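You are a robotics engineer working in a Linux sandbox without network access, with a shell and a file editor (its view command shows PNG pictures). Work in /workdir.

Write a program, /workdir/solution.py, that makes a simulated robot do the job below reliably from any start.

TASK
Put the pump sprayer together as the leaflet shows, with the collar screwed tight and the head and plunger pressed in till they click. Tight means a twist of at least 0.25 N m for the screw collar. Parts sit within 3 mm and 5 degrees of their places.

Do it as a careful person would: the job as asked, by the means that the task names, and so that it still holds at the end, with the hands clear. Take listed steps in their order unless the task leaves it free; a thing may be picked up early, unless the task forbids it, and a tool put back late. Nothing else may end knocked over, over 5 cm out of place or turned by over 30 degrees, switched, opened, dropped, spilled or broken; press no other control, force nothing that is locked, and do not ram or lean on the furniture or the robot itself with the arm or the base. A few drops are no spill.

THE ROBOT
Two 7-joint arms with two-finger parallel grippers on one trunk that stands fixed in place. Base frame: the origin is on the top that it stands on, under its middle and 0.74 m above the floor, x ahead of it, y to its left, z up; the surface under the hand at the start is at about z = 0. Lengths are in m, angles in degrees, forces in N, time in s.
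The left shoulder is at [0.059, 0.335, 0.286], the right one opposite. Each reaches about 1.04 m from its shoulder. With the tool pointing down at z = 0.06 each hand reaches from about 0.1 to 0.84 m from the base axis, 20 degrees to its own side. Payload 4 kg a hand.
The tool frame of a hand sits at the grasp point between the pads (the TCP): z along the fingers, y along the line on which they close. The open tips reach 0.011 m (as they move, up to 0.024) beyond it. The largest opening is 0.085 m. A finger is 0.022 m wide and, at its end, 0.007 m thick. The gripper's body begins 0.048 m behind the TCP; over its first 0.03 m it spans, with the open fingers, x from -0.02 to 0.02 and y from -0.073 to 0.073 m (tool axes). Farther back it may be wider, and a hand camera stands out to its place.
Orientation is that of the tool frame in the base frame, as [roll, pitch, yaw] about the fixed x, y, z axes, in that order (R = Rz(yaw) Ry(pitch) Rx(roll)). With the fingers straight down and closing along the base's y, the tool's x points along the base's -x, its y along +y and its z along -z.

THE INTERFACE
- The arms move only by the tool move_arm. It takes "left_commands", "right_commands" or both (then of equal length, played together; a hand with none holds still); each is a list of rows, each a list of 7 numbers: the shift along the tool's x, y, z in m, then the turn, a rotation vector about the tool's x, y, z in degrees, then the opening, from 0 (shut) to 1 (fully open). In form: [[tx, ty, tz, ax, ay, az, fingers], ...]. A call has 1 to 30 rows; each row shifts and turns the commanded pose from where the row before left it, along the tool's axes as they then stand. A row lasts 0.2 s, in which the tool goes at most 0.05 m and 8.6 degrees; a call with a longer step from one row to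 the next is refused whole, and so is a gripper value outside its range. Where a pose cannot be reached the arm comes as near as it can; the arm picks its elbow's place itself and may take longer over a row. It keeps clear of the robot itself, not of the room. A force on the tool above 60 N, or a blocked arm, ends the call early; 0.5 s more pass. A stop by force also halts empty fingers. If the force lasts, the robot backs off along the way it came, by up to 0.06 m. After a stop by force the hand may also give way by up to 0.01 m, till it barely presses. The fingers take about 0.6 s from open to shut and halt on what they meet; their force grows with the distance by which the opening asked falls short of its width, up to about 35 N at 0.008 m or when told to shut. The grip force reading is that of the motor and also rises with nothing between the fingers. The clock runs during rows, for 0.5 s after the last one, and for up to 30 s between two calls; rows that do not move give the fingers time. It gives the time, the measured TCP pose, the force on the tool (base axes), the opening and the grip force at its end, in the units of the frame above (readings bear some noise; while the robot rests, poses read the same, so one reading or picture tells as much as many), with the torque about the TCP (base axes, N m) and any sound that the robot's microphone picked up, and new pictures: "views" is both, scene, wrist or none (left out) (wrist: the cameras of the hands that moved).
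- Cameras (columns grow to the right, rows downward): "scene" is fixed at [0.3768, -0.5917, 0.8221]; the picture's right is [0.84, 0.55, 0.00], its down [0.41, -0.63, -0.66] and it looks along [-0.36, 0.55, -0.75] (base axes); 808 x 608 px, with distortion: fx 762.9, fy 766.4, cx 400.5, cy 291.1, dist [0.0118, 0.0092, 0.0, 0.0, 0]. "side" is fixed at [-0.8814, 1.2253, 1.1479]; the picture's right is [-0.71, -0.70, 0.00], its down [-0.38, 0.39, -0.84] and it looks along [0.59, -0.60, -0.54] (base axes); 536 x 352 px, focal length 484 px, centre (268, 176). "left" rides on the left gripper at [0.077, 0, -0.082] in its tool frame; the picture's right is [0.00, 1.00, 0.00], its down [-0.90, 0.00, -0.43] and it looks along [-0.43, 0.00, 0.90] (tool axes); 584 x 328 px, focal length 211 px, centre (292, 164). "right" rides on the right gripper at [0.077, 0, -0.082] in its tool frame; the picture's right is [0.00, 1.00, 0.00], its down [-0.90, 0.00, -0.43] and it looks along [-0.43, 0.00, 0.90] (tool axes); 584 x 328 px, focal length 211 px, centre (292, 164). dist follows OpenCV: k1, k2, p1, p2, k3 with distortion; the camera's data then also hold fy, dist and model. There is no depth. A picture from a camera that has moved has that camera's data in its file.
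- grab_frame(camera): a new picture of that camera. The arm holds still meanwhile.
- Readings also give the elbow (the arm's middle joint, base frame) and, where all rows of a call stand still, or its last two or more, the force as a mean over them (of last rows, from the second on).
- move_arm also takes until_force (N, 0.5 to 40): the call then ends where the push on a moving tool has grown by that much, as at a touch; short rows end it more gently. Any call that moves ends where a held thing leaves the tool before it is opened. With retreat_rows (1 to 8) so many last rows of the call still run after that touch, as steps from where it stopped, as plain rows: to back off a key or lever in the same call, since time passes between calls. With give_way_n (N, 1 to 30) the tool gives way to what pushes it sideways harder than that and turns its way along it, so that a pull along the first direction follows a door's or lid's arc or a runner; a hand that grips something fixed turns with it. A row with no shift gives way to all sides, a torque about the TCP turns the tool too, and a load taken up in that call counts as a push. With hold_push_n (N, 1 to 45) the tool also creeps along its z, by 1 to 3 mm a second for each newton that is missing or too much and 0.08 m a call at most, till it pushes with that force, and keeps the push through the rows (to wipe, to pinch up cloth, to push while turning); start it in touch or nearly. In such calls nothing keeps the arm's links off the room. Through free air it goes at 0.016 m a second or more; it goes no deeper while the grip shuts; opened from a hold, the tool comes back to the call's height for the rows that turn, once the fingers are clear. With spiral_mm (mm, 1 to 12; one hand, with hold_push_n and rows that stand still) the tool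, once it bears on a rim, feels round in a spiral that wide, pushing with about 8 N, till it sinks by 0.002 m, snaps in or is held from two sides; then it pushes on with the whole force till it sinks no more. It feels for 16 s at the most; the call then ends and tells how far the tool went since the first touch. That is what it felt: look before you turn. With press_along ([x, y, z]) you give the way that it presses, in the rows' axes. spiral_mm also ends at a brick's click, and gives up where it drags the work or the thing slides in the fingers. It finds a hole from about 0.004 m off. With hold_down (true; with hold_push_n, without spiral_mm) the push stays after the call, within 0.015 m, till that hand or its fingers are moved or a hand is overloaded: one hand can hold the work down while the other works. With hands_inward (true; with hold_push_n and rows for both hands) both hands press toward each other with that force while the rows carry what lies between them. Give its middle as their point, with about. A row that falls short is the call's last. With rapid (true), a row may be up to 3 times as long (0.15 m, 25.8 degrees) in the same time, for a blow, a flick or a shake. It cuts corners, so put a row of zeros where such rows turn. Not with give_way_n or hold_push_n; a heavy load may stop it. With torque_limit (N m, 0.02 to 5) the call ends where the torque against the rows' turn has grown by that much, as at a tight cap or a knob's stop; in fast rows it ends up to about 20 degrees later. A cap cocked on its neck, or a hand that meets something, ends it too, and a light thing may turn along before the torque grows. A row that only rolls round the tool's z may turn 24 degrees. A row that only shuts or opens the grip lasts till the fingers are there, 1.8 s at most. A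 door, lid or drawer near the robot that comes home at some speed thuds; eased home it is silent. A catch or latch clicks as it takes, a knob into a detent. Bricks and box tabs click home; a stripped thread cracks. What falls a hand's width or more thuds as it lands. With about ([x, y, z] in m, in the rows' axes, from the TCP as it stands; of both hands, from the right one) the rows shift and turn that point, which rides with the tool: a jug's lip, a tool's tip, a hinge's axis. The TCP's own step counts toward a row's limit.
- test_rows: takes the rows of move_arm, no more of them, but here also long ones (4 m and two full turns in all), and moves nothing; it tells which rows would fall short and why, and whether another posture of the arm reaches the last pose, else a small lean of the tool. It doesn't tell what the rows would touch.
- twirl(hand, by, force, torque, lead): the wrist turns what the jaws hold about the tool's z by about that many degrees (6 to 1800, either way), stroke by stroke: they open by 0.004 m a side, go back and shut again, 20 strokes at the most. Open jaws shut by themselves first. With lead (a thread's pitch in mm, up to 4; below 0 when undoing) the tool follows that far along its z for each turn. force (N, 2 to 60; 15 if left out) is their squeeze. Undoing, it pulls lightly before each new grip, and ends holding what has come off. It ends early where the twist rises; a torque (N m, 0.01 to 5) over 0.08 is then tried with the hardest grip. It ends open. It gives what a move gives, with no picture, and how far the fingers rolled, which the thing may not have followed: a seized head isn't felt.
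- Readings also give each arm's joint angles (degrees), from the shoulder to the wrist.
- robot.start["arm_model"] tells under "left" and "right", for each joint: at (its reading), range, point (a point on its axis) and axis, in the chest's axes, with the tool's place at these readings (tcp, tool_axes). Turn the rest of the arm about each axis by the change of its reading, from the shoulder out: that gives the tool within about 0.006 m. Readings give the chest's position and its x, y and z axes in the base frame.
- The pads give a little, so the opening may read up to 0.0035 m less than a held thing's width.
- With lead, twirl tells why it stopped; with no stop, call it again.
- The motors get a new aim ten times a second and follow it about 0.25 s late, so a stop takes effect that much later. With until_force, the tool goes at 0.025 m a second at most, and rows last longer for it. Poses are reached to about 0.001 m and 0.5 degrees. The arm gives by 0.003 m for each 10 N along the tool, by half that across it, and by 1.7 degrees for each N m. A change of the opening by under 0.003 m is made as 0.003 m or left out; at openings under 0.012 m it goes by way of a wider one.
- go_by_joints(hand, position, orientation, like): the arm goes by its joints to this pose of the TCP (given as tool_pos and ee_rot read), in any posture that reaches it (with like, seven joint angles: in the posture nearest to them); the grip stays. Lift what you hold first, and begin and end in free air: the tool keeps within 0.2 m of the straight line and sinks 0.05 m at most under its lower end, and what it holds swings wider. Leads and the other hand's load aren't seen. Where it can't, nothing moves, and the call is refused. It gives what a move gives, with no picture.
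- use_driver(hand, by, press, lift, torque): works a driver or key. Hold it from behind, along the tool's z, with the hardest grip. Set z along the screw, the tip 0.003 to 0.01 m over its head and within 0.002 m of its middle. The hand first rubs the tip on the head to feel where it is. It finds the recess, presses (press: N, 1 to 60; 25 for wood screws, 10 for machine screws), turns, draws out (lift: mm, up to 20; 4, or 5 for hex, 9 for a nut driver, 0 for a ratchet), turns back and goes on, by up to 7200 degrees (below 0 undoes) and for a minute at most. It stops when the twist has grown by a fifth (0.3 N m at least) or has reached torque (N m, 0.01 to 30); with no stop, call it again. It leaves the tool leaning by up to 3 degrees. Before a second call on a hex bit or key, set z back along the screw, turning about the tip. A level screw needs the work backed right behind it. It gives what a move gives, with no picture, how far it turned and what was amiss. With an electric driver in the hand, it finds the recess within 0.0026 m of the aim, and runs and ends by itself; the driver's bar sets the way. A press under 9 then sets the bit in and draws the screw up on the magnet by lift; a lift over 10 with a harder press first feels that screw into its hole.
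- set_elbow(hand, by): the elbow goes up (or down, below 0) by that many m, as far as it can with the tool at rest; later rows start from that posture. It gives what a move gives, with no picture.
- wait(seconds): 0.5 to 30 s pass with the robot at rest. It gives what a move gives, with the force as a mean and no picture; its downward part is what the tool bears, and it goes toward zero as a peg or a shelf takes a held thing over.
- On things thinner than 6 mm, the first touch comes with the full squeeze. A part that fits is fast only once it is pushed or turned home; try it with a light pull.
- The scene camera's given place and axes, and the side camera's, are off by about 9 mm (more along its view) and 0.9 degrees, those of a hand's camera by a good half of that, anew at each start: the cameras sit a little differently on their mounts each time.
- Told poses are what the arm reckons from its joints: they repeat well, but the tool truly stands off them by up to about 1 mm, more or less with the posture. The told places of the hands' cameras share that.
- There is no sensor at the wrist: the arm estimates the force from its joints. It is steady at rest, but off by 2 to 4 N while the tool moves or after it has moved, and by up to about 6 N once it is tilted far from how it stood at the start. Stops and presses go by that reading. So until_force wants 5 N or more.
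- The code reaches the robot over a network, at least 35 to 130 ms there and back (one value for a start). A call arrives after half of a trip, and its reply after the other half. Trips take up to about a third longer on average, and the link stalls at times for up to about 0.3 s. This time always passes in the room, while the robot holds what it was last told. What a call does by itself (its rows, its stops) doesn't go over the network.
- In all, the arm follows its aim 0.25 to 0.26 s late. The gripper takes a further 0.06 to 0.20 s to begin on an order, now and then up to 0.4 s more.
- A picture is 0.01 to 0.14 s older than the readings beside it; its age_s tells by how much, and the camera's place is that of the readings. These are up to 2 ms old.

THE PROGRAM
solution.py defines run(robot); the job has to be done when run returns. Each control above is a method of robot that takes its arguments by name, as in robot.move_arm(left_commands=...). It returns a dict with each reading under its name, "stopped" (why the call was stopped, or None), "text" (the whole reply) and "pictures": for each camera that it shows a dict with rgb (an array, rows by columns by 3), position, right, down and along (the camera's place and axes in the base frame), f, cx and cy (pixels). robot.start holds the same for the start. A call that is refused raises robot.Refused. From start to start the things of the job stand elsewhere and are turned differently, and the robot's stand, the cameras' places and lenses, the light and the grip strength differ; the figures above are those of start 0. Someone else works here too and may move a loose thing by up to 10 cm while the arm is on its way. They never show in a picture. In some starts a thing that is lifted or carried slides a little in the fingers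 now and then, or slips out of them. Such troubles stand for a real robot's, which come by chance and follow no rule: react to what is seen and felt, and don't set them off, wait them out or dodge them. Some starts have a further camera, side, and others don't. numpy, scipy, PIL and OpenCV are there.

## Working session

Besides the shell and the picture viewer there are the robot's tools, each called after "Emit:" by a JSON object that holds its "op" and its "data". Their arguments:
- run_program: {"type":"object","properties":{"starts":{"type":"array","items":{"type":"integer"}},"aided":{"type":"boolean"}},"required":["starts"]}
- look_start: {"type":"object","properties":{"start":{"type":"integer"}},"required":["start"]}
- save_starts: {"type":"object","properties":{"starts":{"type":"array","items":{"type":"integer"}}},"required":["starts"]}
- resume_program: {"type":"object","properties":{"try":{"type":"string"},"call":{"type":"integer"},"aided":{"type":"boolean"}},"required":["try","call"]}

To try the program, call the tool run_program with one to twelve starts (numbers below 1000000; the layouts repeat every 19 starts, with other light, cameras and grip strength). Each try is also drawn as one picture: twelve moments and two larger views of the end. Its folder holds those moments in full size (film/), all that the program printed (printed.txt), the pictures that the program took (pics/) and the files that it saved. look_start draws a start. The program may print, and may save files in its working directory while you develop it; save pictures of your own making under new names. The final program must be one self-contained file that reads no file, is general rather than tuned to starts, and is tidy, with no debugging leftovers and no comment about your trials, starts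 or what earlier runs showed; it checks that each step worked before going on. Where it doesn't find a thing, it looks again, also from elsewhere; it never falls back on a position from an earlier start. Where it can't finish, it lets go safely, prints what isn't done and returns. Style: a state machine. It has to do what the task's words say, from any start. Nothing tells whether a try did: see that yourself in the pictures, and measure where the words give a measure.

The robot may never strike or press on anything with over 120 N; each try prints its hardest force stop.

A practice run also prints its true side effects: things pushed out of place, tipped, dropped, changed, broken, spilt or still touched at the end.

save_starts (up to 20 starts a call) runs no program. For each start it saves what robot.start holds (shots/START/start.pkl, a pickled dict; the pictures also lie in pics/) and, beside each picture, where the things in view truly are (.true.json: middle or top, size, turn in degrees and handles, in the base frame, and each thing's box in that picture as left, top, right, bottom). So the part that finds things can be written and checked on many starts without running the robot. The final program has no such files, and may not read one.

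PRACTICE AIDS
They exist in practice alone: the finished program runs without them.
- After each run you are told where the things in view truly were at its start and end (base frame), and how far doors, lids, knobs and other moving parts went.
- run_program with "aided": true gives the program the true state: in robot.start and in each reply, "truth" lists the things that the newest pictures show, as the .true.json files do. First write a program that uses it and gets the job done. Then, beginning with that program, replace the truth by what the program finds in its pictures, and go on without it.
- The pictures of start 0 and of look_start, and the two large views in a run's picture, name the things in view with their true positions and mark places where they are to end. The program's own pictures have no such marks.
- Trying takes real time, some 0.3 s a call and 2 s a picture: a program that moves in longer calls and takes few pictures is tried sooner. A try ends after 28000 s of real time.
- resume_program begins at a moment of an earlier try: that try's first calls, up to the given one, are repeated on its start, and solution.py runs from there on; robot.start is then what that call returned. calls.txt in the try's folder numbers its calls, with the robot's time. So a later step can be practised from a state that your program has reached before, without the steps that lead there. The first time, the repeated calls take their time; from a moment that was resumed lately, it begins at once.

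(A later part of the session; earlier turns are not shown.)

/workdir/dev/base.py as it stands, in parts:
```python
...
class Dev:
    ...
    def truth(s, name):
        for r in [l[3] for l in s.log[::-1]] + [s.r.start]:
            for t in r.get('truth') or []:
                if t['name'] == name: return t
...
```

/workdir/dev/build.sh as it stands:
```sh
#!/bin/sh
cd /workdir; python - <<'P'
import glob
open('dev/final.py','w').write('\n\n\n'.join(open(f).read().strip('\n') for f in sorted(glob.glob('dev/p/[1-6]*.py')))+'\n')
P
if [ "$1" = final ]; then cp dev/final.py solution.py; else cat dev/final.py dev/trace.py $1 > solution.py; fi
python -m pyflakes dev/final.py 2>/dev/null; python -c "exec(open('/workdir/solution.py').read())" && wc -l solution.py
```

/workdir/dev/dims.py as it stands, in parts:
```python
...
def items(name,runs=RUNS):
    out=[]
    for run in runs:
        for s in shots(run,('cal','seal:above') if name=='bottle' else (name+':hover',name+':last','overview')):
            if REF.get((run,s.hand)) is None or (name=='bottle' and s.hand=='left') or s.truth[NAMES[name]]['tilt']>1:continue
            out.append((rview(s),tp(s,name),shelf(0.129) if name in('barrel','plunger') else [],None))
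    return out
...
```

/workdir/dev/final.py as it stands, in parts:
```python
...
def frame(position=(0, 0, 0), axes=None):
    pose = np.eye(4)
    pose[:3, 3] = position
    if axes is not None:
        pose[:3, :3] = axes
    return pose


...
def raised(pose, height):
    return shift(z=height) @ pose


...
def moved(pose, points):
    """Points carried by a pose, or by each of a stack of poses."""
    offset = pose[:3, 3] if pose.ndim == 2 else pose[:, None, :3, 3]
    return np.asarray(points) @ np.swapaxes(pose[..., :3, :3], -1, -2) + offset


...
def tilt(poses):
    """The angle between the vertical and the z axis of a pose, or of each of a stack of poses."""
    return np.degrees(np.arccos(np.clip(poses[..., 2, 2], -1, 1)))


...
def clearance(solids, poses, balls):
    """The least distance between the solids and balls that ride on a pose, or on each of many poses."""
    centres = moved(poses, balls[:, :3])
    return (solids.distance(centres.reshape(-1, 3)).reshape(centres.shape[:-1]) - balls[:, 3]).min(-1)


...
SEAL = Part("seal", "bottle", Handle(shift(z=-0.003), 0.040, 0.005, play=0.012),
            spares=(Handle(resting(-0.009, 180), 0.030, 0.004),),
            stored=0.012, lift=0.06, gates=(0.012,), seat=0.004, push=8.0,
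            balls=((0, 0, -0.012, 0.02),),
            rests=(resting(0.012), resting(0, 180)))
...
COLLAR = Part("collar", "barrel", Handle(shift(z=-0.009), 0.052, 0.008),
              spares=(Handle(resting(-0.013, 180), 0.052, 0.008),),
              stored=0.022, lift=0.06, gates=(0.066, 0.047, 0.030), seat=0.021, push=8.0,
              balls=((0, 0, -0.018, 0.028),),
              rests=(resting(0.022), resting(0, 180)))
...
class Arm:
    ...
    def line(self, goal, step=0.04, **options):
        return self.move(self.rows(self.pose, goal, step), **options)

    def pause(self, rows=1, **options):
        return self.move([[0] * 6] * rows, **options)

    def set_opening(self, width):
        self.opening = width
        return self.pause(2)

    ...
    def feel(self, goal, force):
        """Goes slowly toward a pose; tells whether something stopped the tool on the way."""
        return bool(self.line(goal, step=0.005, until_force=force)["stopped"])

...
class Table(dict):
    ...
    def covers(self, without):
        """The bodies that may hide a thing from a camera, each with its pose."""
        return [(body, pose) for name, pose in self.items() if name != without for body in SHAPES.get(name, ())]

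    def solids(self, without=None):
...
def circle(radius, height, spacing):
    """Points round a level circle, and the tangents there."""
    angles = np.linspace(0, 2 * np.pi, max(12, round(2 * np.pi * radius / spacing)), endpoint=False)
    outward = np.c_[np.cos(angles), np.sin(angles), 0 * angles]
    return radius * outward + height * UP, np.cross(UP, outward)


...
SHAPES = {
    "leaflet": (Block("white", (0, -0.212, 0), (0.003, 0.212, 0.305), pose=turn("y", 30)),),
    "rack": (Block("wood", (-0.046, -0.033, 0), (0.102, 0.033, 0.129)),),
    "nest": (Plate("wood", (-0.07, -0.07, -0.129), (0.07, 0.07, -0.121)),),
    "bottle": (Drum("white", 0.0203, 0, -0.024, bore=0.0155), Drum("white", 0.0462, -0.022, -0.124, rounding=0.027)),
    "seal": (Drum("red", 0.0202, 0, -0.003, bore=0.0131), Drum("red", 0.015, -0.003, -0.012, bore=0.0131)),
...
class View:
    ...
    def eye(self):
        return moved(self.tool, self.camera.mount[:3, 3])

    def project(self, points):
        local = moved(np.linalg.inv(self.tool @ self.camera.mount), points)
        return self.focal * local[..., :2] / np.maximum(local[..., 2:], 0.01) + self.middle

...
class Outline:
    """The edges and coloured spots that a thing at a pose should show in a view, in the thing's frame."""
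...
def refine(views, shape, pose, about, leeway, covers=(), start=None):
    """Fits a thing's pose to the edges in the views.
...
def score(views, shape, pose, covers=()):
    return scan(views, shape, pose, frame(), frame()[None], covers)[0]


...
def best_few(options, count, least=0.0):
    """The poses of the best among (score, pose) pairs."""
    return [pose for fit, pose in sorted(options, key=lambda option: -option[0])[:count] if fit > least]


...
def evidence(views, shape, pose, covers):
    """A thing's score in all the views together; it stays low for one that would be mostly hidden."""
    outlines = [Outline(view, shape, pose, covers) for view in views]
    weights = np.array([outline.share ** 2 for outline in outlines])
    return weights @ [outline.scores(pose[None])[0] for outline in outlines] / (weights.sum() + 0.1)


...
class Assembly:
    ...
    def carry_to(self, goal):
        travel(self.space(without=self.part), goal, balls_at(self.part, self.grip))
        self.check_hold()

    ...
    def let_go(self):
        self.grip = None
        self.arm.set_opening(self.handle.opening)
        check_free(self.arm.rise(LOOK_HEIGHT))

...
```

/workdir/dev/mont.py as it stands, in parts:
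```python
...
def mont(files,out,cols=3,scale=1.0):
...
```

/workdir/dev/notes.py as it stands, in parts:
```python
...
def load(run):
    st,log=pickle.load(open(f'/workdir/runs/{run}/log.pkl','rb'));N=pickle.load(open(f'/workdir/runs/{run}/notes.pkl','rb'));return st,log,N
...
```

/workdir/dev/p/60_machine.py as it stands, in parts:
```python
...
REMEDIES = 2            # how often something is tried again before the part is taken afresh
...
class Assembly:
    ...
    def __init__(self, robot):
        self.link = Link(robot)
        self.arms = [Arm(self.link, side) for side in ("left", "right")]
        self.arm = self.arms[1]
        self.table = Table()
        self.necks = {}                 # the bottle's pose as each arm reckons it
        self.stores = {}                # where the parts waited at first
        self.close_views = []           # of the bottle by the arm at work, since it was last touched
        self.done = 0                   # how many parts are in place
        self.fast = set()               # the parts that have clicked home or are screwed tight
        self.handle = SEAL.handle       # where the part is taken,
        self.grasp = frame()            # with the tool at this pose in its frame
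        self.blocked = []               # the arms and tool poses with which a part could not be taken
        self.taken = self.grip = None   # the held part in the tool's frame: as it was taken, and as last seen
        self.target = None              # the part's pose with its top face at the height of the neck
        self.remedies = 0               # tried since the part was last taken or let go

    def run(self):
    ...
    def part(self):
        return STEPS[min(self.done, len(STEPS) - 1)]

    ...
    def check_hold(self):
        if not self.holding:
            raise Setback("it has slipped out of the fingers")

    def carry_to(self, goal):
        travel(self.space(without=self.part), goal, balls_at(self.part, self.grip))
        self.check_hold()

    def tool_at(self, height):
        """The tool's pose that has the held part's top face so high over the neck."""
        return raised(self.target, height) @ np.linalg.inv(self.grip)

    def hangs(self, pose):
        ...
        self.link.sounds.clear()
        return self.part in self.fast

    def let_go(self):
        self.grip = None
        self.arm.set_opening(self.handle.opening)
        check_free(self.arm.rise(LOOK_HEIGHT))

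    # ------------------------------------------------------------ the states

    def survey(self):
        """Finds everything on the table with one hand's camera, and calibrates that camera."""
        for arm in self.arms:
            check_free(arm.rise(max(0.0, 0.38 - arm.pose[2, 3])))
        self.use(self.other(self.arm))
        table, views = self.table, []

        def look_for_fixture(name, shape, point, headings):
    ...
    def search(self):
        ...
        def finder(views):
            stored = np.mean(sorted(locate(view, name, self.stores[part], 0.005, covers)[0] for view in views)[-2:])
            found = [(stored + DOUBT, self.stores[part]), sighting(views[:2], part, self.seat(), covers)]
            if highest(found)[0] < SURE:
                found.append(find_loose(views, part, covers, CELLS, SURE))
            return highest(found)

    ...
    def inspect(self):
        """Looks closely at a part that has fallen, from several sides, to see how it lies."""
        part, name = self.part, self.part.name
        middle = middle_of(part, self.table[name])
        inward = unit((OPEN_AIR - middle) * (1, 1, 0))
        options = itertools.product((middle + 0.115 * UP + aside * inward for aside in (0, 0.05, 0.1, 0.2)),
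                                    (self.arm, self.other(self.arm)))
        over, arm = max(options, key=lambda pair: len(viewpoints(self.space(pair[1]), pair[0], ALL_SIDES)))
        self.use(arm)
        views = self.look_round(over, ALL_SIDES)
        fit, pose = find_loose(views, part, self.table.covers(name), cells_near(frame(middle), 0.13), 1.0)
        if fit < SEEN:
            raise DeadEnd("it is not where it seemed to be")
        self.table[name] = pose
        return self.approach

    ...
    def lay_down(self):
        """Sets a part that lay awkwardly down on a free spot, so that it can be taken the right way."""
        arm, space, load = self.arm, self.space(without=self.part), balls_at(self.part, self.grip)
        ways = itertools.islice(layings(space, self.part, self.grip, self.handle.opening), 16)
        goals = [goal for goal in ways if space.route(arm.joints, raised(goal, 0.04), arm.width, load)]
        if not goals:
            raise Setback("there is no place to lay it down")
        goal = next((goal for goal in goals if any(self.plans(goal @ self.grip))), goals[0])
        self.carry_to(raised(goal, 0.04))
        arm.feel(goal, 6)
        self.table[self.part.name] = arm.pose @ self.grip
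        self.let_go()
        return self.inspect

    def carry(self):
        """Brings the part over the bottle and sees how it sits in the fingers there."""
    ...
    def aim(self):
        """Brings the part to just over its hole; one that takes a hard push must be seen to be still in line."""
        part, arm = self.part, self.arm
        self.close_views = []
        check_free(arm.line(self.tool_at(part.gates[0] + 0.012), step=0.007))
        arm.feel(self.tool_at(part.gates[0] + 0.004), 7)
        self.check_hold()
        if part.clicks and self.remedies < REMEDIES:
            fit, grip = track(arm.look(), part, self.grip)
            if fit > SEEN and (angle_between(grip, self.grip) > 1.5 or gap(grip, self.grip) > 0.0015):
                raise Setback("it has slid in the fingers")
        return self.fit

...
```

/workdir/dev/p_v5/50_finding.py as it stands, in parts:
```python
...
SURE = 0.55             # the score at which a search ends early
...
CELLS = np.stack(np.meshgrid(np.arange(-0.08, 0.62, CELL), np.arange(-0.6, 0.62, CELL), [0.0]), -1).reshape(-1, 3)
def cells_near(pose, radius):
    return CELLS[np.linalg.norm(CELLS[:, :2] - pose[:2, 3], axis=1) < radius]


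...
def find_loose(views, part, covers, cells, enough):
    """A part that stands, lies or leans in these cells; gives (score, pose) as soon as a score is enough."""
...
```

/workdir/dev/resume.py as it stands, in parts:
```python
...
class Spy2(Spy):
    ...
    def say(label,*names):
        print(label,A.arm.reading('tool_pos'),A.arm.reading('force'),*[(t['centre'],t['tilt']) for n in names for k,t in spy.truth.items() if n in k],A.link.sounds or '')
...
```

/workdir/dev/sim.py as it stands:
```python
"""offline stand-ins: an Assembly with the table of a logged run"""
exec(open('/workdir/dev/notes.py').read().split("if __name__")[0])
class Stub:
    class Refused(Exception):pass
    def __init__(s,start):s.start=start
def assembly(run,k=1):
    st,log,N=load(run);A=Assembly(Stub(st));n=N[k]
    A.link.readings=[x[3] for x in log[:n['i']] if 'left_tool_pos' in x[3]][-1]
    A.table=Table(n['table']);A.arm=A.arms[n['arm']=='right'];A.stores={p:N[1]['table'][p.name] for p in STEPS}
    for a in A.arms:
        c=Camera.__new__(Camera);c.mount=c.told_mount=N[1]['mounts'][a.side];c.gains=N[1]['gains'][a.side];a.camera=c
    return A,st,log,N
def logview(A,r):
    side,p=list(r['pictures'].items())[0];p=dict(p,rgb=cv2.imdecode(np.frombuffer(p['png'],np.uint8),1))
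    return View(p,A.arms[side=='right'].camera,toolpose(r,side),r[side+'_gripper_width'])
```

View /workdir/v/a.png

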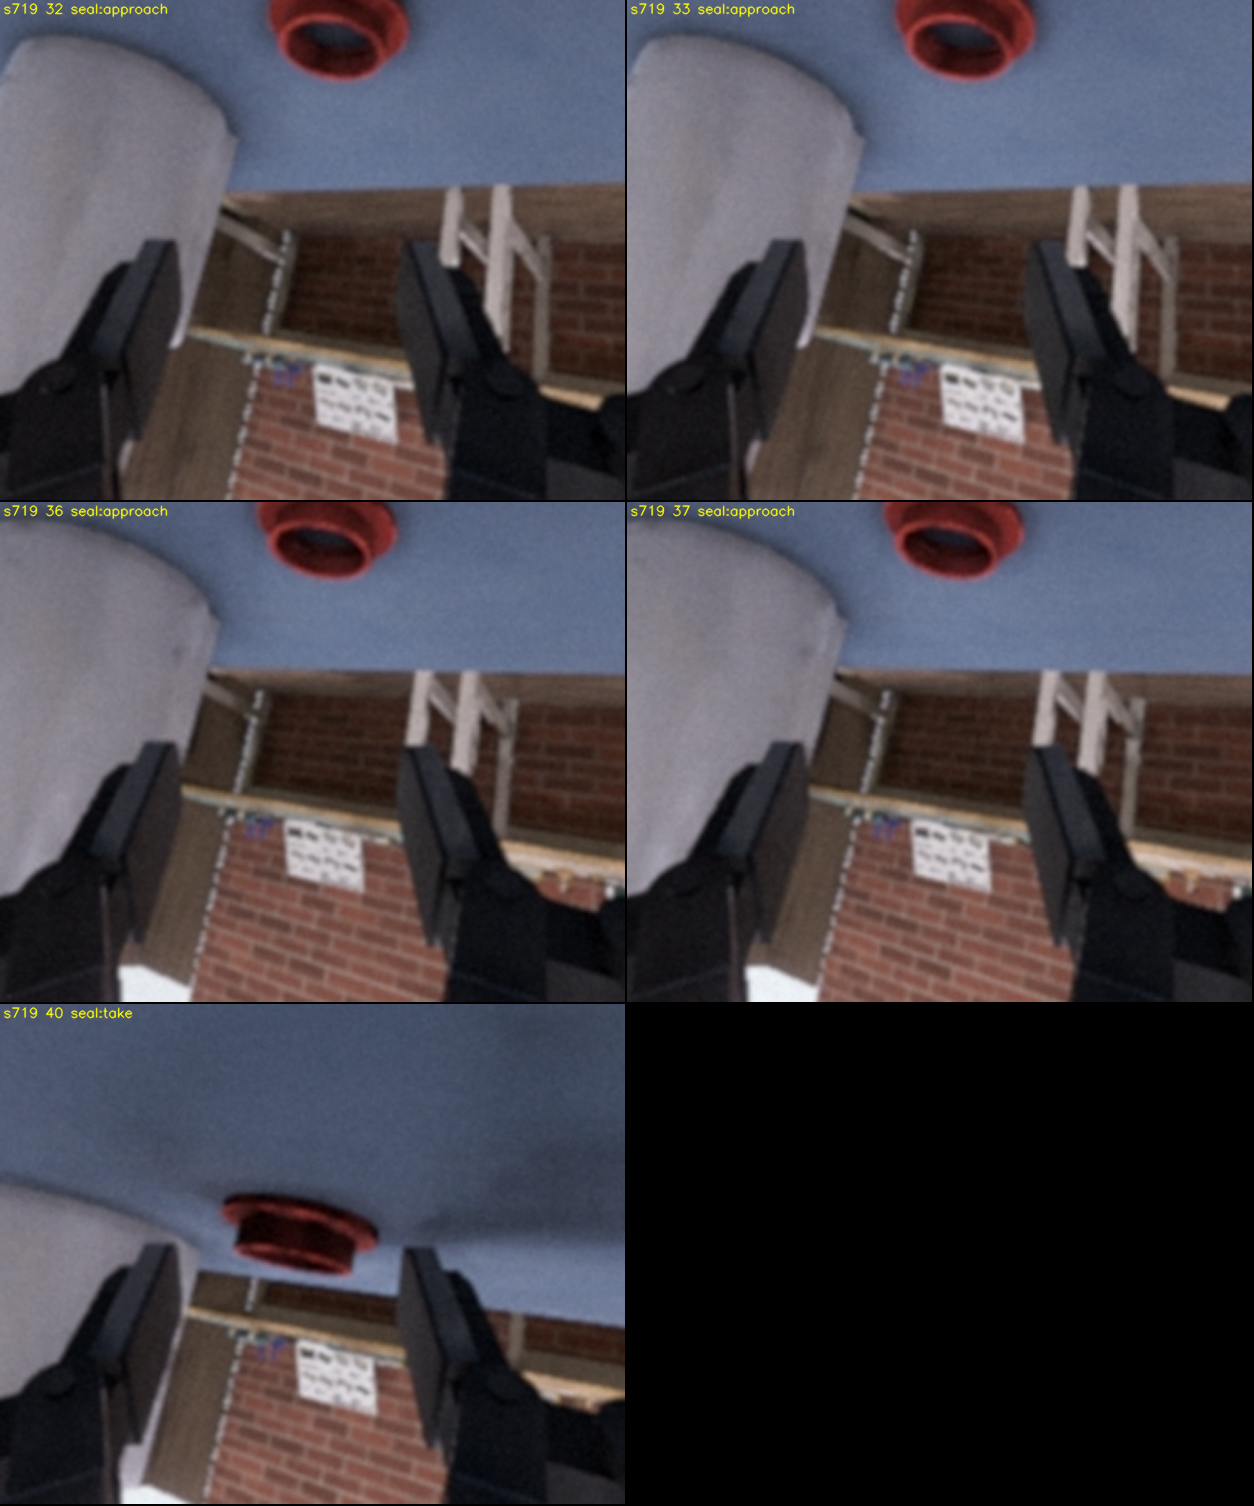

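```bash
cd /workdir; cat dev/p/50_finding.py; sed -n 1,216p dev/p/45_vision.py
```

```text
# ---------------------------------------------------------------- finding things

SEEN = 0.3              # the score from which a thing counts as seen
SURE = 0.55             # the score at which a search ends early
DOUBT = 0.04            # how much better a slide or a tilt has to fit the picture to be believed
LANDMARKS = ("bottle", *(part.name for part in STEPS))
CELL = 0.04
CELLS = np.stack(np.meshgrid(np.arange(-0.08, 0.62, CELL), np.arange(-0.6, 0.62, CELL), [0.0]), -1).reshape(-1, 3)


def cells_near(pose, radius):
    return CELLS[np.linalg.norm(CELLS[:, :2] - pose[:2, 3], axis=1) < radius]


def has_heading(name, pose):
    """Whether a thing at this pose looks different once it is turned about the vertical."""
    return name == "head" or abs(pose[2, 2]) < 0.99


def level_moves(view, name, pose, reach):
    step = 1.3 * np.linalg.norm(pose[:3, 3] - view.eye) / view.focal
    return grid((0, reach, step), (1, reach, step), (5, 10 * has_heading(name, pose), 2.5))


def locate(view, name, pose, reach, covers):
    """A thing within reach of where it is expected, at the same height; gives (score, pose)."""
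    leeway = (0.02, 0.02, 0, 0, 0, 10 * has_heading(name, pose))
    moves = level_moves(view, name, pose, reach)
    return follow([view], SHAPES[name], pose, frame(pose[:3, 3]), [moves], leeway, covers)


def colour_matches(view, shape, stance, covers, cells):
    """For the cells where a thing's colours stand out best from what is round it, the pose at which they do."""
    veil = view.veil(covers)
    colours = {body.colour: view.colours[body.colour] * veil for body in shape}
    skins = [moved(stance @ body.pose, body.skin()) for body in shape]
    around = (np.vstack(skins)[:, None] + circle(0.012, 0, 0.01)[0]).reshape(-1, 3)
    for body in shape:
        local = moved(np.linalg.inv(stance @ body.pose), np.vstack([around - 0.2 * UP, 100 * UP]))
        around = around[~body.hides(local[:-1], local[-1], 0.005 + body.rounding)]

    def tint(colour, poses, points, count):
        sample = points[np.linspace(0, len(points) - 1, count).astype(int)]
        return view.lookup(colours[colour], view.project(moved(poses, sample))).mean(1)

    found, moves = [], grid((0, 0.016, 0.008), (1, 0.016, 0.008), (5, 180, 7.5))
    for poses in (frame(cell) @ moves for cell in cells):
        own = np.mean([tint(body.colour, poses, skin, 7) for body, skin in zip(shape, skins)], axis=0)
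        scores = own * (1 - tint(shape[0].colour, poses, around, 20)) ** 2
        found.append((scores.max(), poses[scores.argmax()] @ stance))
    return best_few(found, 10)


def candidates(view, name, stance, covers, cells):
    """The likeliest places of a thing in these cells of the table, given how it would stand or lie at the origin."""
    shape = SHAPES[name]
    points = (cells[:, None] + (grid((0, 0.018, 0.0045), (1, 0.018, 0.0045)) @ stance)[:, :3, 3]).reshape(-1, 3)
    tint = view.lookup(view.colours[shape[0].colour], view.project(points))
    tint[tint > 0] *= view.shows(points[tint > 0] + 0.005 * UP, covers)
    cells = cells[tint.reshape(len(cells), -1).mean(1) > 0.02]
    turning = has_heading(name, stance)
    poses = colour_matches(view, shape, stance, covers, cells) if turning else [frame(at) @ stance for at in cells]
    found = [scan([view], shape, pose, frame(pose[:3, 3]), level_moves(view, name, pose, CELL / 2), covers)
             for pose in poses]
    return [locate(view, name, pose, 0.006, covers)[1] for pose in best_few(found, 4, SEEN / 2)]


def search(views, name, height, covers, cells=CELLS):
    """An upright thing with its top at this height, judged by the two views that show it best; gives (score, pose)."""
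    found = []
    for view in views:
        for pose in candidates(view, name, shift(z=height), covers, cells):
            fits = sorted(locate(other, name, pose, 0.003, covers)[0] for other in views)
            found.append((np.mean(fits[-2:]), pose))
        if highest(found)[0] > SURE:
            break
    return highest(found)


def evidence(views, shape, pose, covers):
    """A thing's score in all the views together; it stays low for one that would be mostly hidden."""
    outlines = [Outline(view, shape, pose, covers) for view in views]
    weights = np.array([outline.share ** 2 for outline in outlines])
    return weights @ [outline.scores(pose[None])[0] for outline in outlines] / (weights.sum() + 0.1)


def find_loose(views, part, covers, cells, enough):
    """A part that stands, lies or leans in these cells; gives (score, pose) as soon as a score is enough."""
    shape, found = SHAPES[part.name], []
    for stance in part.rests:
        level = (0.003, 0.003, 0, 0, 0, 3 * has_heading(part.name, stance))
        rough = [(evidence(views, shape, pose, covers), pose)
                 for view in views for pose in candidates(view, part.name, stance, covers, cells)]
        for pose in best_few(rough, 2):
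            pose = refine(views, shape, pose, frame(middle_of(part, pose)), level, covers)
            found.append((evidence(views, shape, pose, covers) + DOUBT, pose))
        if highest(found)[0] > enough:
            return highest(found)
    stages = [grid(*[(axis, 0.01, 0.002) for axis in (0, 1, 2)]), grid(*[(axis, 12, 3) for axis in (3, 4, 5)])]
    for pose in best_few(found, 3):
        for _ in range(2):
            pose = follow(views, shape, pose, frame(middle_of(part, pose)), stages, [0.01] * 3 + [10] * 3, covers)[1]
        found.append((evidence(views, shape, pose, covers), pose))
    return highest(found)


def find_leaflet(views):
    """The leaflet, by the step from the table to the white sheet at its lower corners; gives (score, pose)."""
    sheet = SHAPES["leaflet"][0]
    half = sheet.high[1]

    def fits(poses, margin):
        pairs = [((0, y, margin), (0, y, -margin)) for y in np.linspace(-0.19, 0.19, 12)]
        pairs += [((0, side * (half - margin), z), (0, side * (half + margin), z))
                  for side in (-1, 1) for z in (0.03, 0.07, 0.11, 0.15)]
        inside, outside = (moved(poses @ sheet.pose, points) for points in zip(*pairs))
        steps = [view.lookup(view.colours["white"], view.project(inside))
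                 * (1 - view.lookup(view.colours["white"], view.project(outside))) for view in views]
        return np.sort(np.mean(steps, axis=2), axis=0)[-4:].mean(0)     # the views that show it best

    pose = shift(x=0.4)
    for step, spans in ((0.012, (0.24, 0.3, 45)), (0.004, (0.02, 0.04, 6))):
        poses = pose @ grid((0, spans[0], step), (1, spans[1], step), (5, spans[2], 250 * step))
        scores = fits(poses, 1.2 * step)
        pose = poses[scores.argmax()]
    return scores.max(), pose


def find_heading(views, shape, point, headings, covers):
    """How a fixture is turned about a known point of it; gives (score, pose)."""
    turns = [frame(point) @ turn("z", heading) for heading in headings]
    pose = highest((score(views, shape, each, covers), each) for each in turns)[1]
    pose = refine(views, shape, pose, pose, (0, 0, 0, 0, 0, 3), covers)
    return np.mean(sorted(score([view], shape, pose, covers) for view in views)[-3:]), pose


def calibrate(views, table, names):
    """Fits the camera's place on the tool together with the places of the named things; gives the latter."""
    camera, poses = views[0].camera, [table[name] for name in names]
    leeway = np.ravel([(0.003, 0.003, 0.007, 0.35, 0.35, 0.35)]
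                      + [(0.02, 0.02, 0, 0, 0, 3 * (name == "head")) for name in names])
    changes = np.zeros(len(leeway))

    def adopt(values):
        mount, *moves = twisted(values.reshape(-1, 6))
        camera.mount = camera.told_mount @ mount
        return [pose @ move for pose, move in zip(poses, moves)]

    for reach in (0.024, 0.004):
        outlines, places = [], adopt(changes)
        for view, (index, name) in itertools.product(views, enumerate(names)):
            fit, pose = locate(view, name, places[index], reach, table.covers(name))
            if fit > SEEN:
                outlines.append((index, Outline(view, SHAPES[name], pose, table.covers(name)).snap(1.5)))
        if len(outlines) < len(views) - 1:
            raise Setback("too little was recognised to calibrate the camera")

        def errors(values, slack):
            trial = adopt(values)
            return np.concatenate([outline.errors(trial[index], slack) for index, outline in outlines])

        for slack in (4.0, 0.7):
            changes = solve(lambda values: errors(values, slack), leeway, changes)
    return dict(zip(names, adopt(changes)))


def track(view, part, grip):
    """Where a held part sits after any slide between the fingers, as (score, pose in the tool frame)."""
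    shape, held = SHAPES[part.name], view.tool @ grip
    about = view.tool @ frame((grip @ part.handle.pose)[:3, 3])
    if part is HEAD:    # its long arms show every turn plainly
        found, turns, leeway = [], grid((4, 16, 0.4), (5, 14, 0.5)), (0.003, 5e-4, 0.01, 0.5, 8, 8)
    else:
        fit, still = follow([view], shape, held, about, [], (4e-4, 3e-4, 3e-4, 0.3, 0.3, 0))
        found, turns, leeway = [(fit + DOUBT, still)], grid((3, 9, 0.4), (4, 16, 0.4)), (0.003, 5e-4, 0.01, 1.5, 1.5, 0)
    shifts, drops = grid((0, 0.015, 7e-4), (2, 0.03, 7e-4)), grid((2, 0.03, 5e-4))
    fit, pose = highest(found + [follow([view], shape, held, about, stages, leeway)
                                 for stages in ((shifts, turns), (turns, shifts), (drops, turns))])
    return fit, np.linalg.inv(view.tool) @ pose


def sighting(views, part, seat, covers):
    """How a part sits on the bottle, given its pose if it were home; gives (score, pose)."""
    shape, spin = SHAPES[part.name], 3.0 * (part is HEAD)
    rise = (part.gates[0] - part.seat) / 2
    heights = shift(z=rise) @ grid((0, 0.003, 0.001), (1, 0.003, 0.001), (2, rise + 0.008, 7e-4), (5, 2 * spin, 2))
    pose = scan(views, shape, seat, seat, heights, covers)[1]
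    tilts, shifts = grid((3, 20, 2), (4, 20, 2), (2, 0.004, 0.001)), grid(*[(axis, 0.004, 7e-4) for axis in range(3)])
    fit, level = follow(views, shape, pose, pose, [], (0.003, 0.003, 0.003, 1, 1, spin), covers)
    cocked = follow(views, shape, pose, pose, [tilts, shifts], (0.003, 0.003, 0.003, 8, 8, spin), covers)
    return highest([(fit + DOUBT, level), cocked])


# ---------------------------------------------------------------- seeing

EDGE_ERROR = 0.15       # pixels by which a whole outline may be off
FEWEST_POINTS = 25


def ramp(values, zero, one):
    return np.clip((values - zero) / (one - zero), 0, 1)


def colour_maps(rgb):
    """For each colour's name, how well each pixel fits it, from 0 to 1."""
    red, green, blue = np.log(cv2.GaussianBlur(rgb, (0, 0), 0.7) + 8).transpose(2, 0, 1)
    hue, chroma = np.degrees(np.arctan2(green - blue, red - green)), np.hypot(green - blue, red - green)
    light = rgb.mean(2) / np.median(rgb[:len(rgb) * 2 // 3].mean(2))
    plain = ramp(chroma, 0.2, 0.12)

    def tinted(middle, spread, least):
        return ramp(np.abs(hue - middle), spread + 6, spread) * ramp(chroma, least - 0.1, least)

    burnt = tinted(75, 20, 0.15) * ramp(rgb[..., 0] / rgb.max(), 0.94, 0.98)    # overexposed wood or yellow
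    return {"red": tinted(4, 20, 0.4), "green": tinted(118, 18, 0.3),
            "yellow": np.maximum(tinted(82, 15, 0.4), burnt), "wood": np.maximum(tinted(54, 14, 0.25), burnt),
            "white": plain * ramp(light, 0.95, 1.25),
            "grey": plain * ramp(light, 0.2, 0.35) * ramp(light, 1.65, 1.4),
            "dark": ramp(chroma, 0.3, 0.2) * ramp(light, 0.95, 0.75)}


class Camera:
    """A hand camera's place on the tool, and the gains that make the brightest things in a picture white."""

    def __init__(self, picture, tool):
        axes = Rotation.from_matrix(np.array([picture[name] for name in ("right", "down", "along")]).T)
        self.mount = self.told_mount = np.linalg.inv(tool) @ frame(picture["position"], axes.as_matrix())
        pixels = picture["rgb"].reshape(-1, 3)
        white = pixels[pixels.min(1) >= np.percentile(pixels.min(1), 95)].mean(0)
        self.gains = white.mean() / white


class View:
    """One picture of a hand camera, taken with the tool at a known pose."""

    def __init__(self, picture, camera, tool, width):
        rgb = np.minimum(picture["rgb"] * camera.gains, 255 * camera.gains.min()).astype(np.float32)
        self.camera, self.tool = camera, tool
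        self.focal, self.middle = picture["f"], np.array([picture["cx"], picture["cy"]]) - 0.5
        self.size = np.array(rgb.shape[1::-1])
        self.fingers = [(block, tool) for block in finger_blocks(width)]
        self.colours = colour_maps(rgb)
        smooth = cv2.GaussianBlur(np.sqrt(rgb + 4), (0, 0), 0.7)
        self.slopes = [cv2.Scharr(smooth, -1, dx, 1 - dx, scale=1 / 32) for dx in (1, 0)]
        across = [((self.slopes[0] * math.cos(a) + self.slopes[1] * math.sin(a)) ** 2).sum(2)
                  for a in np.arange(8) * np.pi / 8]
        self.edges = np.array([ramp(np.sqrt(across[k]) - np.sqrt(across[k - 4]), 0.05, 0.5) for k in range(8)])

    @property
    def eye(self):
        return moved(self.tool, self.camera.mount[:3, 3])

    def project(self, points):
        local = moved(np.linalg.inv(self.tool @ self.camera.mount), points)
        return self.focal * local[..., :2] / np.maximum(local[..., 2:], 0.01) + self.middle

    def lookup(self, image, pixels, *layer):
        """The image's values at the nearest pixels; 0 outside the picture."""
        whole = np.rint(pixels).astype(int)
        inside = np.clip(whole, 0, self.size - 1)
        return image[(*layer, inside[..., 1], inside[..., 0])] * (whole == inside).all(-1)

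    def shows(self, points, bodies=()):
        """Which points lie in the picture and behind neither the fingers nor the given (body, pose) pairs."""
        pixels = self.project(points)
        seen = ((pixels > 2) & (pixels < self.size - 3)).all(1)
        for body, pose in (*self.fingers, *bodies) if seen.any() else ():
            local = moved(np.linalg.inv(pose @ body.pose), np.vstack([points, self.eye]))
            seen &= ~body.hides(local[:-1], local[-1], 0.8 * body.rounding + 2e-4)
        return seen

    def veil(self, bodies):
        """Weights for the pixels, low where they may show the fingers or one of the given (body, pose) pairs."""
        weights = np.ones(self.size[::-1], np.float32)
        for body, pose in (*self.fingers, *bodies):
            edge = body.contour(moved(np.linalg.inv(pose @ body.pose), self.eye))[0]
            if len(edge) and body.colour != "wood":
                outline = cv2.convexHull(np.rint(self.project(moved(pose @ body.pose, edge))).astype(np.int32))
                cv2.fillConvexPoly(weights, outline, 0.3)
        return weights

    def contrast(self, pixels, normals):
        """How sharply the colour changes along the normals, at pixels that need not be whole."""
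        slopes = [cv2.remap(slope, pixels.astype(np.float32), None, cv2.INTER_CUBIC) for slope in self.slopes]
        return np.linalg.norm(slopes[0] * normals[..., :1] + slopes[1] * normals[..., 1:], axis=-1)


class Outline:
    """The edges and coloured spots that a thing at a pose should show in a view, in the thing's frame."""

    def __init__(self, view, shape, pose, covers=()):
        self.view, self.pose = view, pose
        points, tangents, self.spots, whole = [], [], [], 0
        for body in shape:
            others = [(other, pose) for other in shape if other is not body] + list(covers)
            eye = moved(np.linalg.inv(pose @ body.pose), view.eye)
            (edge, along), skin = body.contour(eye), body.skin()
            skin = skin[~body.hides(skin, eye, -2e-4)]
            edge_seen, skin_seen = np.split(view.shows(moved(pose @ body.pose, np.r_[edge, skin]), others), [len(edge)])
            points.append(moved(body.pose, edge[edge_seen]))
            tangents.append(along[edge_seen] @ body.pose[:3, :3].T)
            self.spots.append((body.colour, moved(body.pose, skin[skin_seen])))
            whole += len(edge)
        self.points = np.vstack(points)
        self.share = len(self.points) / whole
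        here, ahead = (view.project(moved(pose, self.points + step * np.vstack(tangents))) for step in (0, 1e-4))
        self.normals = unit((ahead - here)[:, ::-1] * (1, -1) + 1e-12)
        self.targets = self.weights = None

    def scores(self, poses):
        """How well the picture bears the thing out, from 0 to 1, at each of many poses near this one."""
        view, spots = self.view, sum(len(points) for _, points in self.spots)
        scores = np.zeros(len(poses))
        if len(self.points) < FEWEST_POINTS or spots < 6:
            return scores
        colour = sum(view.lookup(view.colours[name], view.project(moved(poses, points))).sum(1)
                     for name, points in self.spots) / spots
        hopeful = colour > 0.25
        layers = np.rint(np.arctan2(self.normals[:, 1], self.normals[:, 0]) / (np.pi / 8)).astype(int) % 8
        edges = view.lookup(view.edges, view.project(moved(poses[hopeful], self.points)), layers)
        scores[hopeful] = colour[hopeful] * edges.mean(1)
        return scores

    def snap(self, reach):
        """Pairs each point with the sharpest edge within so many pixels of it."""
        offsets = np.arange(-reach - 0.25, reach + 0.3, 0.25)
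        pixels = self.view.project(moved(self.pose, self.points))
        profile = self.view.contrast(pixels[:, None] + offsets[:, None] * self.normals[:, None], self.normals[:, None])
        inner = profile[:, 1:-1]
        peaks = inner * ((inner > profile[:, :-2]) & (inner >= profile[:, 2:]))
        best = (peaks * np.exp(-(offsets[1:-1] / reach) ** 2)).argmax(1)
        self.targets = pixels + offsets[1:-1][best, None] * self.normals
        self.weights = ramp(peaks[np.arange(len(best)), best], 0.1, 0.6)
        return self

    def errors(self, pose, slack=0.7):
        """Weighted misses of the paired points; those beyond the slack, in pixels, count for less and less."""
        misses = ((self.view.project(moved(pose, self.points)) - self.targets) * self.normals).sum(1)
        eased = np.sign(misses) * slack * np.sqrt(np.log1p((misses / slack) ** 2))
        return eased * self.weights / (EDGE_ERROR * math.sqrt(len(misses)))


def solve(errors, leeway, start):
    """The likeliest changes, given the errors that they leave and how large each may be expected to be."""
    leeway, changes = np.asarray(leeway, float), np.array(start, float)
    free = leeway > 0

    def residuals(shares):
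        changes[free] = shares * leeway[free]
        return np.r_[errors(changes), shares]

    residuals(least_squares(residuals, changes[free] / leeway[free], method="lm", xtol=1e-4).x)
    return changes


def refine(views, shape, pose, about, leeway, covers=(), start=None):
    """Fits a thing's pose to the edges in the views.

    The leeway tells how far it may be from the given pose, as shifts and turns in the frame about.
    The search begins at the pose start, if there is one.
    """
    relative = np.linalg.inv(about) @ pose
    twist = np.zeros(6) if start is None else twist_of(np.linalg.inv(about) @ start @ np.linalg.inv(relative))
    for reach in (3.0, 2.0, 1.5):
        outlines = [Outline(view, shape, about @ twisted(twist) @ relative, covers) for view in views]
        outlines = [outline.snap(reach) for outline in outlines if len(outline.points) >= FEWEST_POINTS]
        if outlines:
            twist = solve(lambda each: np.concatenate([o.errors(about @ twisted(each) @ relative) for o in outlines]),
                          leeway, twist)
    return about @ twisted(twist) @ relative


def score(views, shape, pose, covers=()):
    return scan(views, shape, pose, frame(), frame()[None], covers)[0]


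def grid(*spans):
    """Poses on a grid; each span is the twist's index, how far it goes either way and its step."""
    ticks = [[0.0]] * 6
    for index, reach, step in spans:
        ticks[index] = np.arange(-round(reach / step), round(reach / step) + 1) * step
    return twisted(np.stack(np.meshgrid(*ticks), -1).reshape(-1, 6))


def scan(views, shape, pose, about, moves, covers=()):
    """The best of many moves of a thing, made in the frame about, as (score, pose)."""
    poses = about @ moves @ (np.linalg.inv(about) @ pose)
    scores = np.mean([Outline(view, shape, pose, covers).scores(poses) for view in views], axis=0)
    return scores.max(), poses[scores.argmax()]


def follow(views, shape, pose, about, stages, leeway, covers=()):
    """Scans the stages' moves one after another and then fits the edges; gives (score, pose)."""
    start = pose
    for moves in stages:
        start = scan(views, shape, start, about, moves, covers)[1]
    pose = refine(views, shape, pose, about, leeway, covers, start)
    return score(views, shape, pose, covers), pose


def highest(options):
    return max(options, key=lambda option: option[0], default=(0.0, None))


def best_few(options, count, least=0.0):
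    """The poses of the best among (score, pose) pairs."""
    return [pose for fit, pose in sorted(options, key=lambda option: -option[0])[:count] if fit > least]
```

```bash
cd /workdir; export OMP_NUM_THREADS=1; cat > /tmp/t.py <<'E'
exec(open('/workdir/dev/sim.py').read())
A,st0,log0,N0=assembly('067_start719',4)
st,log,N=load('068_start719')
ii=[i for i,x in enumerate(log) if x[0]=='seal:inspect' and x[3].get('pictures')];print(ii)
ii=ii[:3]
views=[logview(A,log[i][3]) for i in ii];cov=A.table.covers('seal')
print([(list(log[i][3]['pictures']),v.eye.round(3)) for i,v in zip(ii,views)])
shape=SHAPES['seal']
est=[n for n in N if n['state']=='inspect'][0]['table']['seal']
for st_ in SEAL.rests:
    p=refine(views,shape,frame((0.078,0.21,0))@st_,frame((0.078,0.21,0.006)),(0.003,0.003,0,0,0,0),cov);print(p[:3,3],evidence(views,shape,p,cov),[round(score([v],shape,p,cov),2) for v in views])
print(est[:3,3],evidence(views,shape,est,cov),[round(score([v],shape,est,cov),2) for v in views])
ims=[]
for pose in (p,est):
  for i,v in zip(ii,views):
    im=cv2.imdecode(np.frombuffer(list(log[i][3]['pictures'].values())[0]['png'],np.uint8),1)[...,::-1].copy()
    o=Outline(v,shape,pose,cov);px=v.project(moved(pose,o.points));c=v.project(np.array([[0.078,0.21,0.005]]))[0].round().astype(int);k=7
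    x0,y0=max(0,c[0]-35),max(0,c[1]-35);cr=cv2.resize(np.ascontiguousarray(im[y0:y0+70,x0:x0+70]),None,fx=k,fy=k,interpolation=cv2.INTER_CUBIC)
    for q in px:cv2.circle(cr,tuple(np.rint((q-(x0,y0)+0.5)*k).astype(int)),2,(0,255,0),-1)
    ims.append(cr)
mont(ims,'/workdir/v/a.png',3)
E
python /tmp/t.py
```

```text
[20, 23, 26, 27]
[(['left'], array([0.01 , 0.243, 0.377])), (['left'], array([0.088, 0.133, 0.318])), (['left'], array([0.144, 0.257, 0.379]))]
[0.0785 0.2092 0.012 ] 0.5135285022486417 [np.float64(0.47), np.float64(0.66), np.float64(0.58)]
[0.0783 0.2094 0.    ] 0.5497206474276352 [np.float64(0.58), np.float64(0.58), np.float64(0.59)]
[0.0785 0.2094 0.0034] 0.6619830629364944 [np.float64(0.65), np.float64(0.65), np.float64(0.81)]
```

View /workdir/v/a.png

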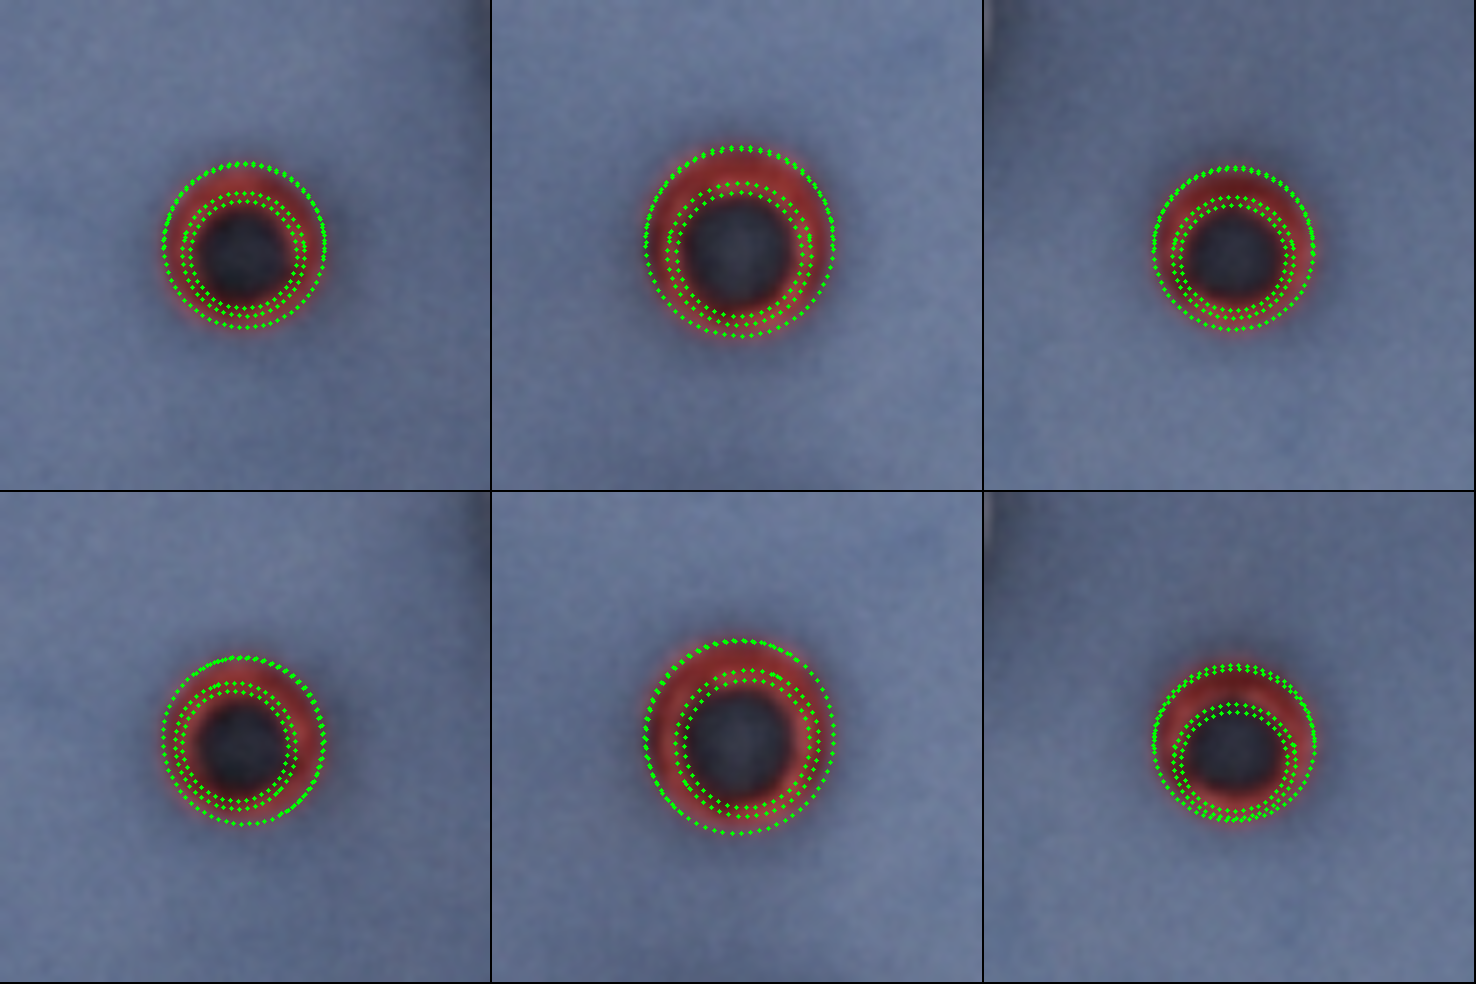

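```bash
cd /workdir; export OMP_NUM_THREADS=1; cat > /tmp/g.py <<'E'
def go(A,spy,say):
    arm=A.arm;goal=A.table['seal']@np.linalg.inv(A.grip)
    A.carry_to(raised(goal,0.06));arm.feel(goal,7)
    for w in np.arange(0.014,0.053,0.004):
        arm.opening=w;arm.pause(2,views='wrist' if abs(w-0.03)<1e-3 else 'none');say('w %.3f %.4f'%(w,arm.width),'seal')
    A.let_go();arm.pause(views='wrist');say('end','seal')
E
python dev/resume.py 067_start719 45 /tmp/g.py
```

```text
1846 solution.py
```

Emit:
{"op": "resume_program", "data": {"try": "067_start719", "call": 45, "aided": true}}

```text
start 719: the program ran to its end; ended at 186 s after 16 calls; force stops 0; side effects: none; picture: runs/069_start719/film.png
truly, at the start (base frame, m): neck seal middle [0.038, 0.217, 0.006], turned -113.0 degrees; pump barrel middle [0.23, 0.27, 0.092], turned -90.0 degrees; screw collar middle [0.034, -0.193, 0.011], turned -76.0 degrees; sprayer head middle [0.25, -0.248, 0.025], turned -90.0 degrees; pump plunger middle [0.23, 0.21, 0.099], turned -90.0 degrees; sprayer leaflet middle [0.451, -0.062, 0.133], turned -73.0 degrees; sprayer bottle middle [0.21, 0.0, 0.069], turned -90.0 degrees
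truly, at the end (base frame, m): neck seal middle [0.025, 0.235, 0.006], turned -100.0 degrees; pump barrel middle [0.23, 0.27, 0.092], turned -90.0 degrees; screw collar middle [0.034, -0.193, 0.011], turned -76.0 degrees; sprayer head middle [0.25, -0.248, 0.025], turned -90.0 degrees; pump plunger middle [0.23, 0.21, 0.099], turned -90.0 degrees; sprayer bottle middle [0.21, 0.0, 0.069], turned -90.0 degrees; glass polish tub middle [0.58, 0.52, 0.045], turned -72.0 degrees
w 0.014 0.0143 [0.0382, 0.2159, 0.0262] [-1.9, 0.4, 0.0] ([0.038, 0.216, 0.019], 86) 
w 0.018 0.0185 [0.0382, 0.2159, 0.0261] [-1.7, 0.5, 0.0] ([0.037, 0.217, 0.019], 83) 
w 0.022 0.0224 [0.0382, 0.2159, 0.0261] [-1.7, 0.5, 0.0] ([0.036, 0.218, 0.019], 79) 
w 0.026 0.0264 [0.0382, 0.2159, 0.026] [-1.8, 0.5, 0.0] ([0.036, 0.219, 0.019], 76) 
w 0.030 0.0304 [0.0382, 0.2159, 0.026] [-1.7, 0.5, 0.0] ([0.035, 0.22, 0.018], 72) 
w 0.034 0.0343 [0.0382, 0.2159, 0.026] [-1.7, 0.6, 0.0] ([0.034, 0.221, 0.018], 68) 
w 0.038 0.0385 [0.0382, 0.2159, 0.0259] [-1.7, 0.6, -0.1] ([0.034, 0.222, 0.017], 64) 
w 0.042 0.0425 [0.0383, 0.2159, 0.0259] [-1.7, 0.6, 0.0] ([0.033, 0.223, 0.016], 60) 
w 0.046 0.0464 [0.0383, 0.2159, 0.0258] [-1.7, 0.6, -0.1] ([0.032, 0.224, 0.016], 56) 
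w 0.050 0.0504 [0.0383, 0.2159, 0.0258] [-1.8, 0.6, 0.0] ([0.031, 0.225, 0.015], 51) 
end [0.0387, 0.2154, 0.0861] [-0.4, 0.8, -1.3] ([0.025, 0.235, 0.006], 0)
```

```bash
cd /workdir; export OMP_NUM_THREADS=1; cp -r dev/p dev/p_v6; sed -n 44,56p runs/068_start719/calls.txt | cut -c1-150; python - <<'E'
def sub(p,a,b,n=1):
    s=open(p).read();assert s.count(a)>=1,(p,a);assert n!=1 or s.count(a)==1,(p,a,s.count(a));open(p,'w').write(s.replace(a,b))
P='dev/p/50_finding.py'
sub(P,'''def find_loose(views, part, covers, cells, enough):
    """A part that stands, lies or leans in these cells; gives (score, pose) as soon as a score is enough."""
    shape, found = SHAPES[part.name], []
''','''def find_loose(views, part, table, cells, enough):
    """A part that stands, lies or leans in these cells; gives (score, pose) as soon as a score is enough."""
    shape, covers, found = SHAPES[part.name], table.covers(part.name), []
''')
sub(P,'''    for pose in best_few(found, 3):
        for _ in range(2):
''','''    for pose in best_few(found, 3):
        if part in (SEAL, COLLAR) and clearance(table.solids(part), pose, np.array(part.balls)) > 0.01:
            continue    # with nothing to lean on, a ring lies flat
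        for _ in range(2):
''')
P='dev/p/60_machine.py'
sub(P,"found.append(find_loose(views, part, covers, CELLS, SURE))","found.append(find_loose(views, part, self.table, CELLS, SURE))")
sub(P,"find_loose(views, part, self.table.covers(name), cells_near(frame(middle), 0.13), 1.0)","find_loose(views, part, self.table, cells_near(frame(middle), 0.13), 1.0)")
sub(P,'''    # ------------------------------------------------------------ the states
''','''    def let_go_gently(self):
        """Opens the fingers bit by bit, so that the part neither springs nor tumbles away."""
        for width in np.arange(self.arm.width + 0.005, self.handle.opening, 0.005):
            self.arm.set_opening(width)
        self.let_go()

    # ------------------------------------------------------------ the states
''')
sub(P,'''        self.let_go()
        return self.inspect
''','''        self.let_go_gently()
        return self.inspect
''')
sub(P,'''        self.let_go()
        return self.search

    def give_up''','''        self.let_go_gently()
        return self.search

    def give_up''')
sub(P,'''        self.target = None              # the''','''        self.gripped = 0.0              # the fingers' opening as it was taken
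        self.target = None              # the''')
sub(P,'''        self.remedies = 0
        if not self.holding:''','''        self.gripped, self.remedies = arm.width, 0
        if not self.holding:''')
sub(P,'''        self.check_hold()
        if part.clicks and self.remedies < REMEDIES:
''','''        self.check_hold()
        if part is SEAL and abs(arm.width - self.gripped) > 0.002:
            print("aim (seal): it has shifted in the fingers")
            return self.put_back
        if part.clicks and self.remedies < REMEDIES:
''')
sub(P,'''"""Brings the part to just over its hole; one that takes a hard push must be seen to be still in line."""''','''"""Brings the part to just over its hole and makes sure that it is still held as it was."""''')
E
cat > /tmp/g.py <<'E'
def go(A,spy,say):
    A.grip=None;A.arm.opening=A.arm.width
    st=A.search;n=0
    while A.done==0 and n<40:
        nm=st.__name__;n+=1
        try: st=st()
        except Setback as e: print(nm,e);st=A.recover
        T=A.table['seal'] if A.grip is None else A.arm.pose@A.grip
        if nm not in('recover',):print(nm,A.arm.side,A.arm.width,round(180-float(tilt(A.arm.pose))),'est',moved(T,(0,0,-0.006)).round(3),round(float(tilt(T))),[(t['centre'],t['tilt']) for k,t in spy.truth.items() if 'seal' in k])
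E
python dev/resume.py 067_start719 45 /tmp/g.py
```

```text
44 166.1 s go_by_joints
45 167.1 s move_arm
46 167.8 s move_arm
47 168.7 s move_arm
48 171.1 s go_by_joints
49 174.0 s move_arm
50 175.3 s move_arm
51 176.5 s move_arm
52 177.2 s move_arm
53 187.1 s go_by_joints
54 188.2 s move_arm
55 188.9 s move_arm
56 197.2 s go_by_joints
1861 solution.py
```

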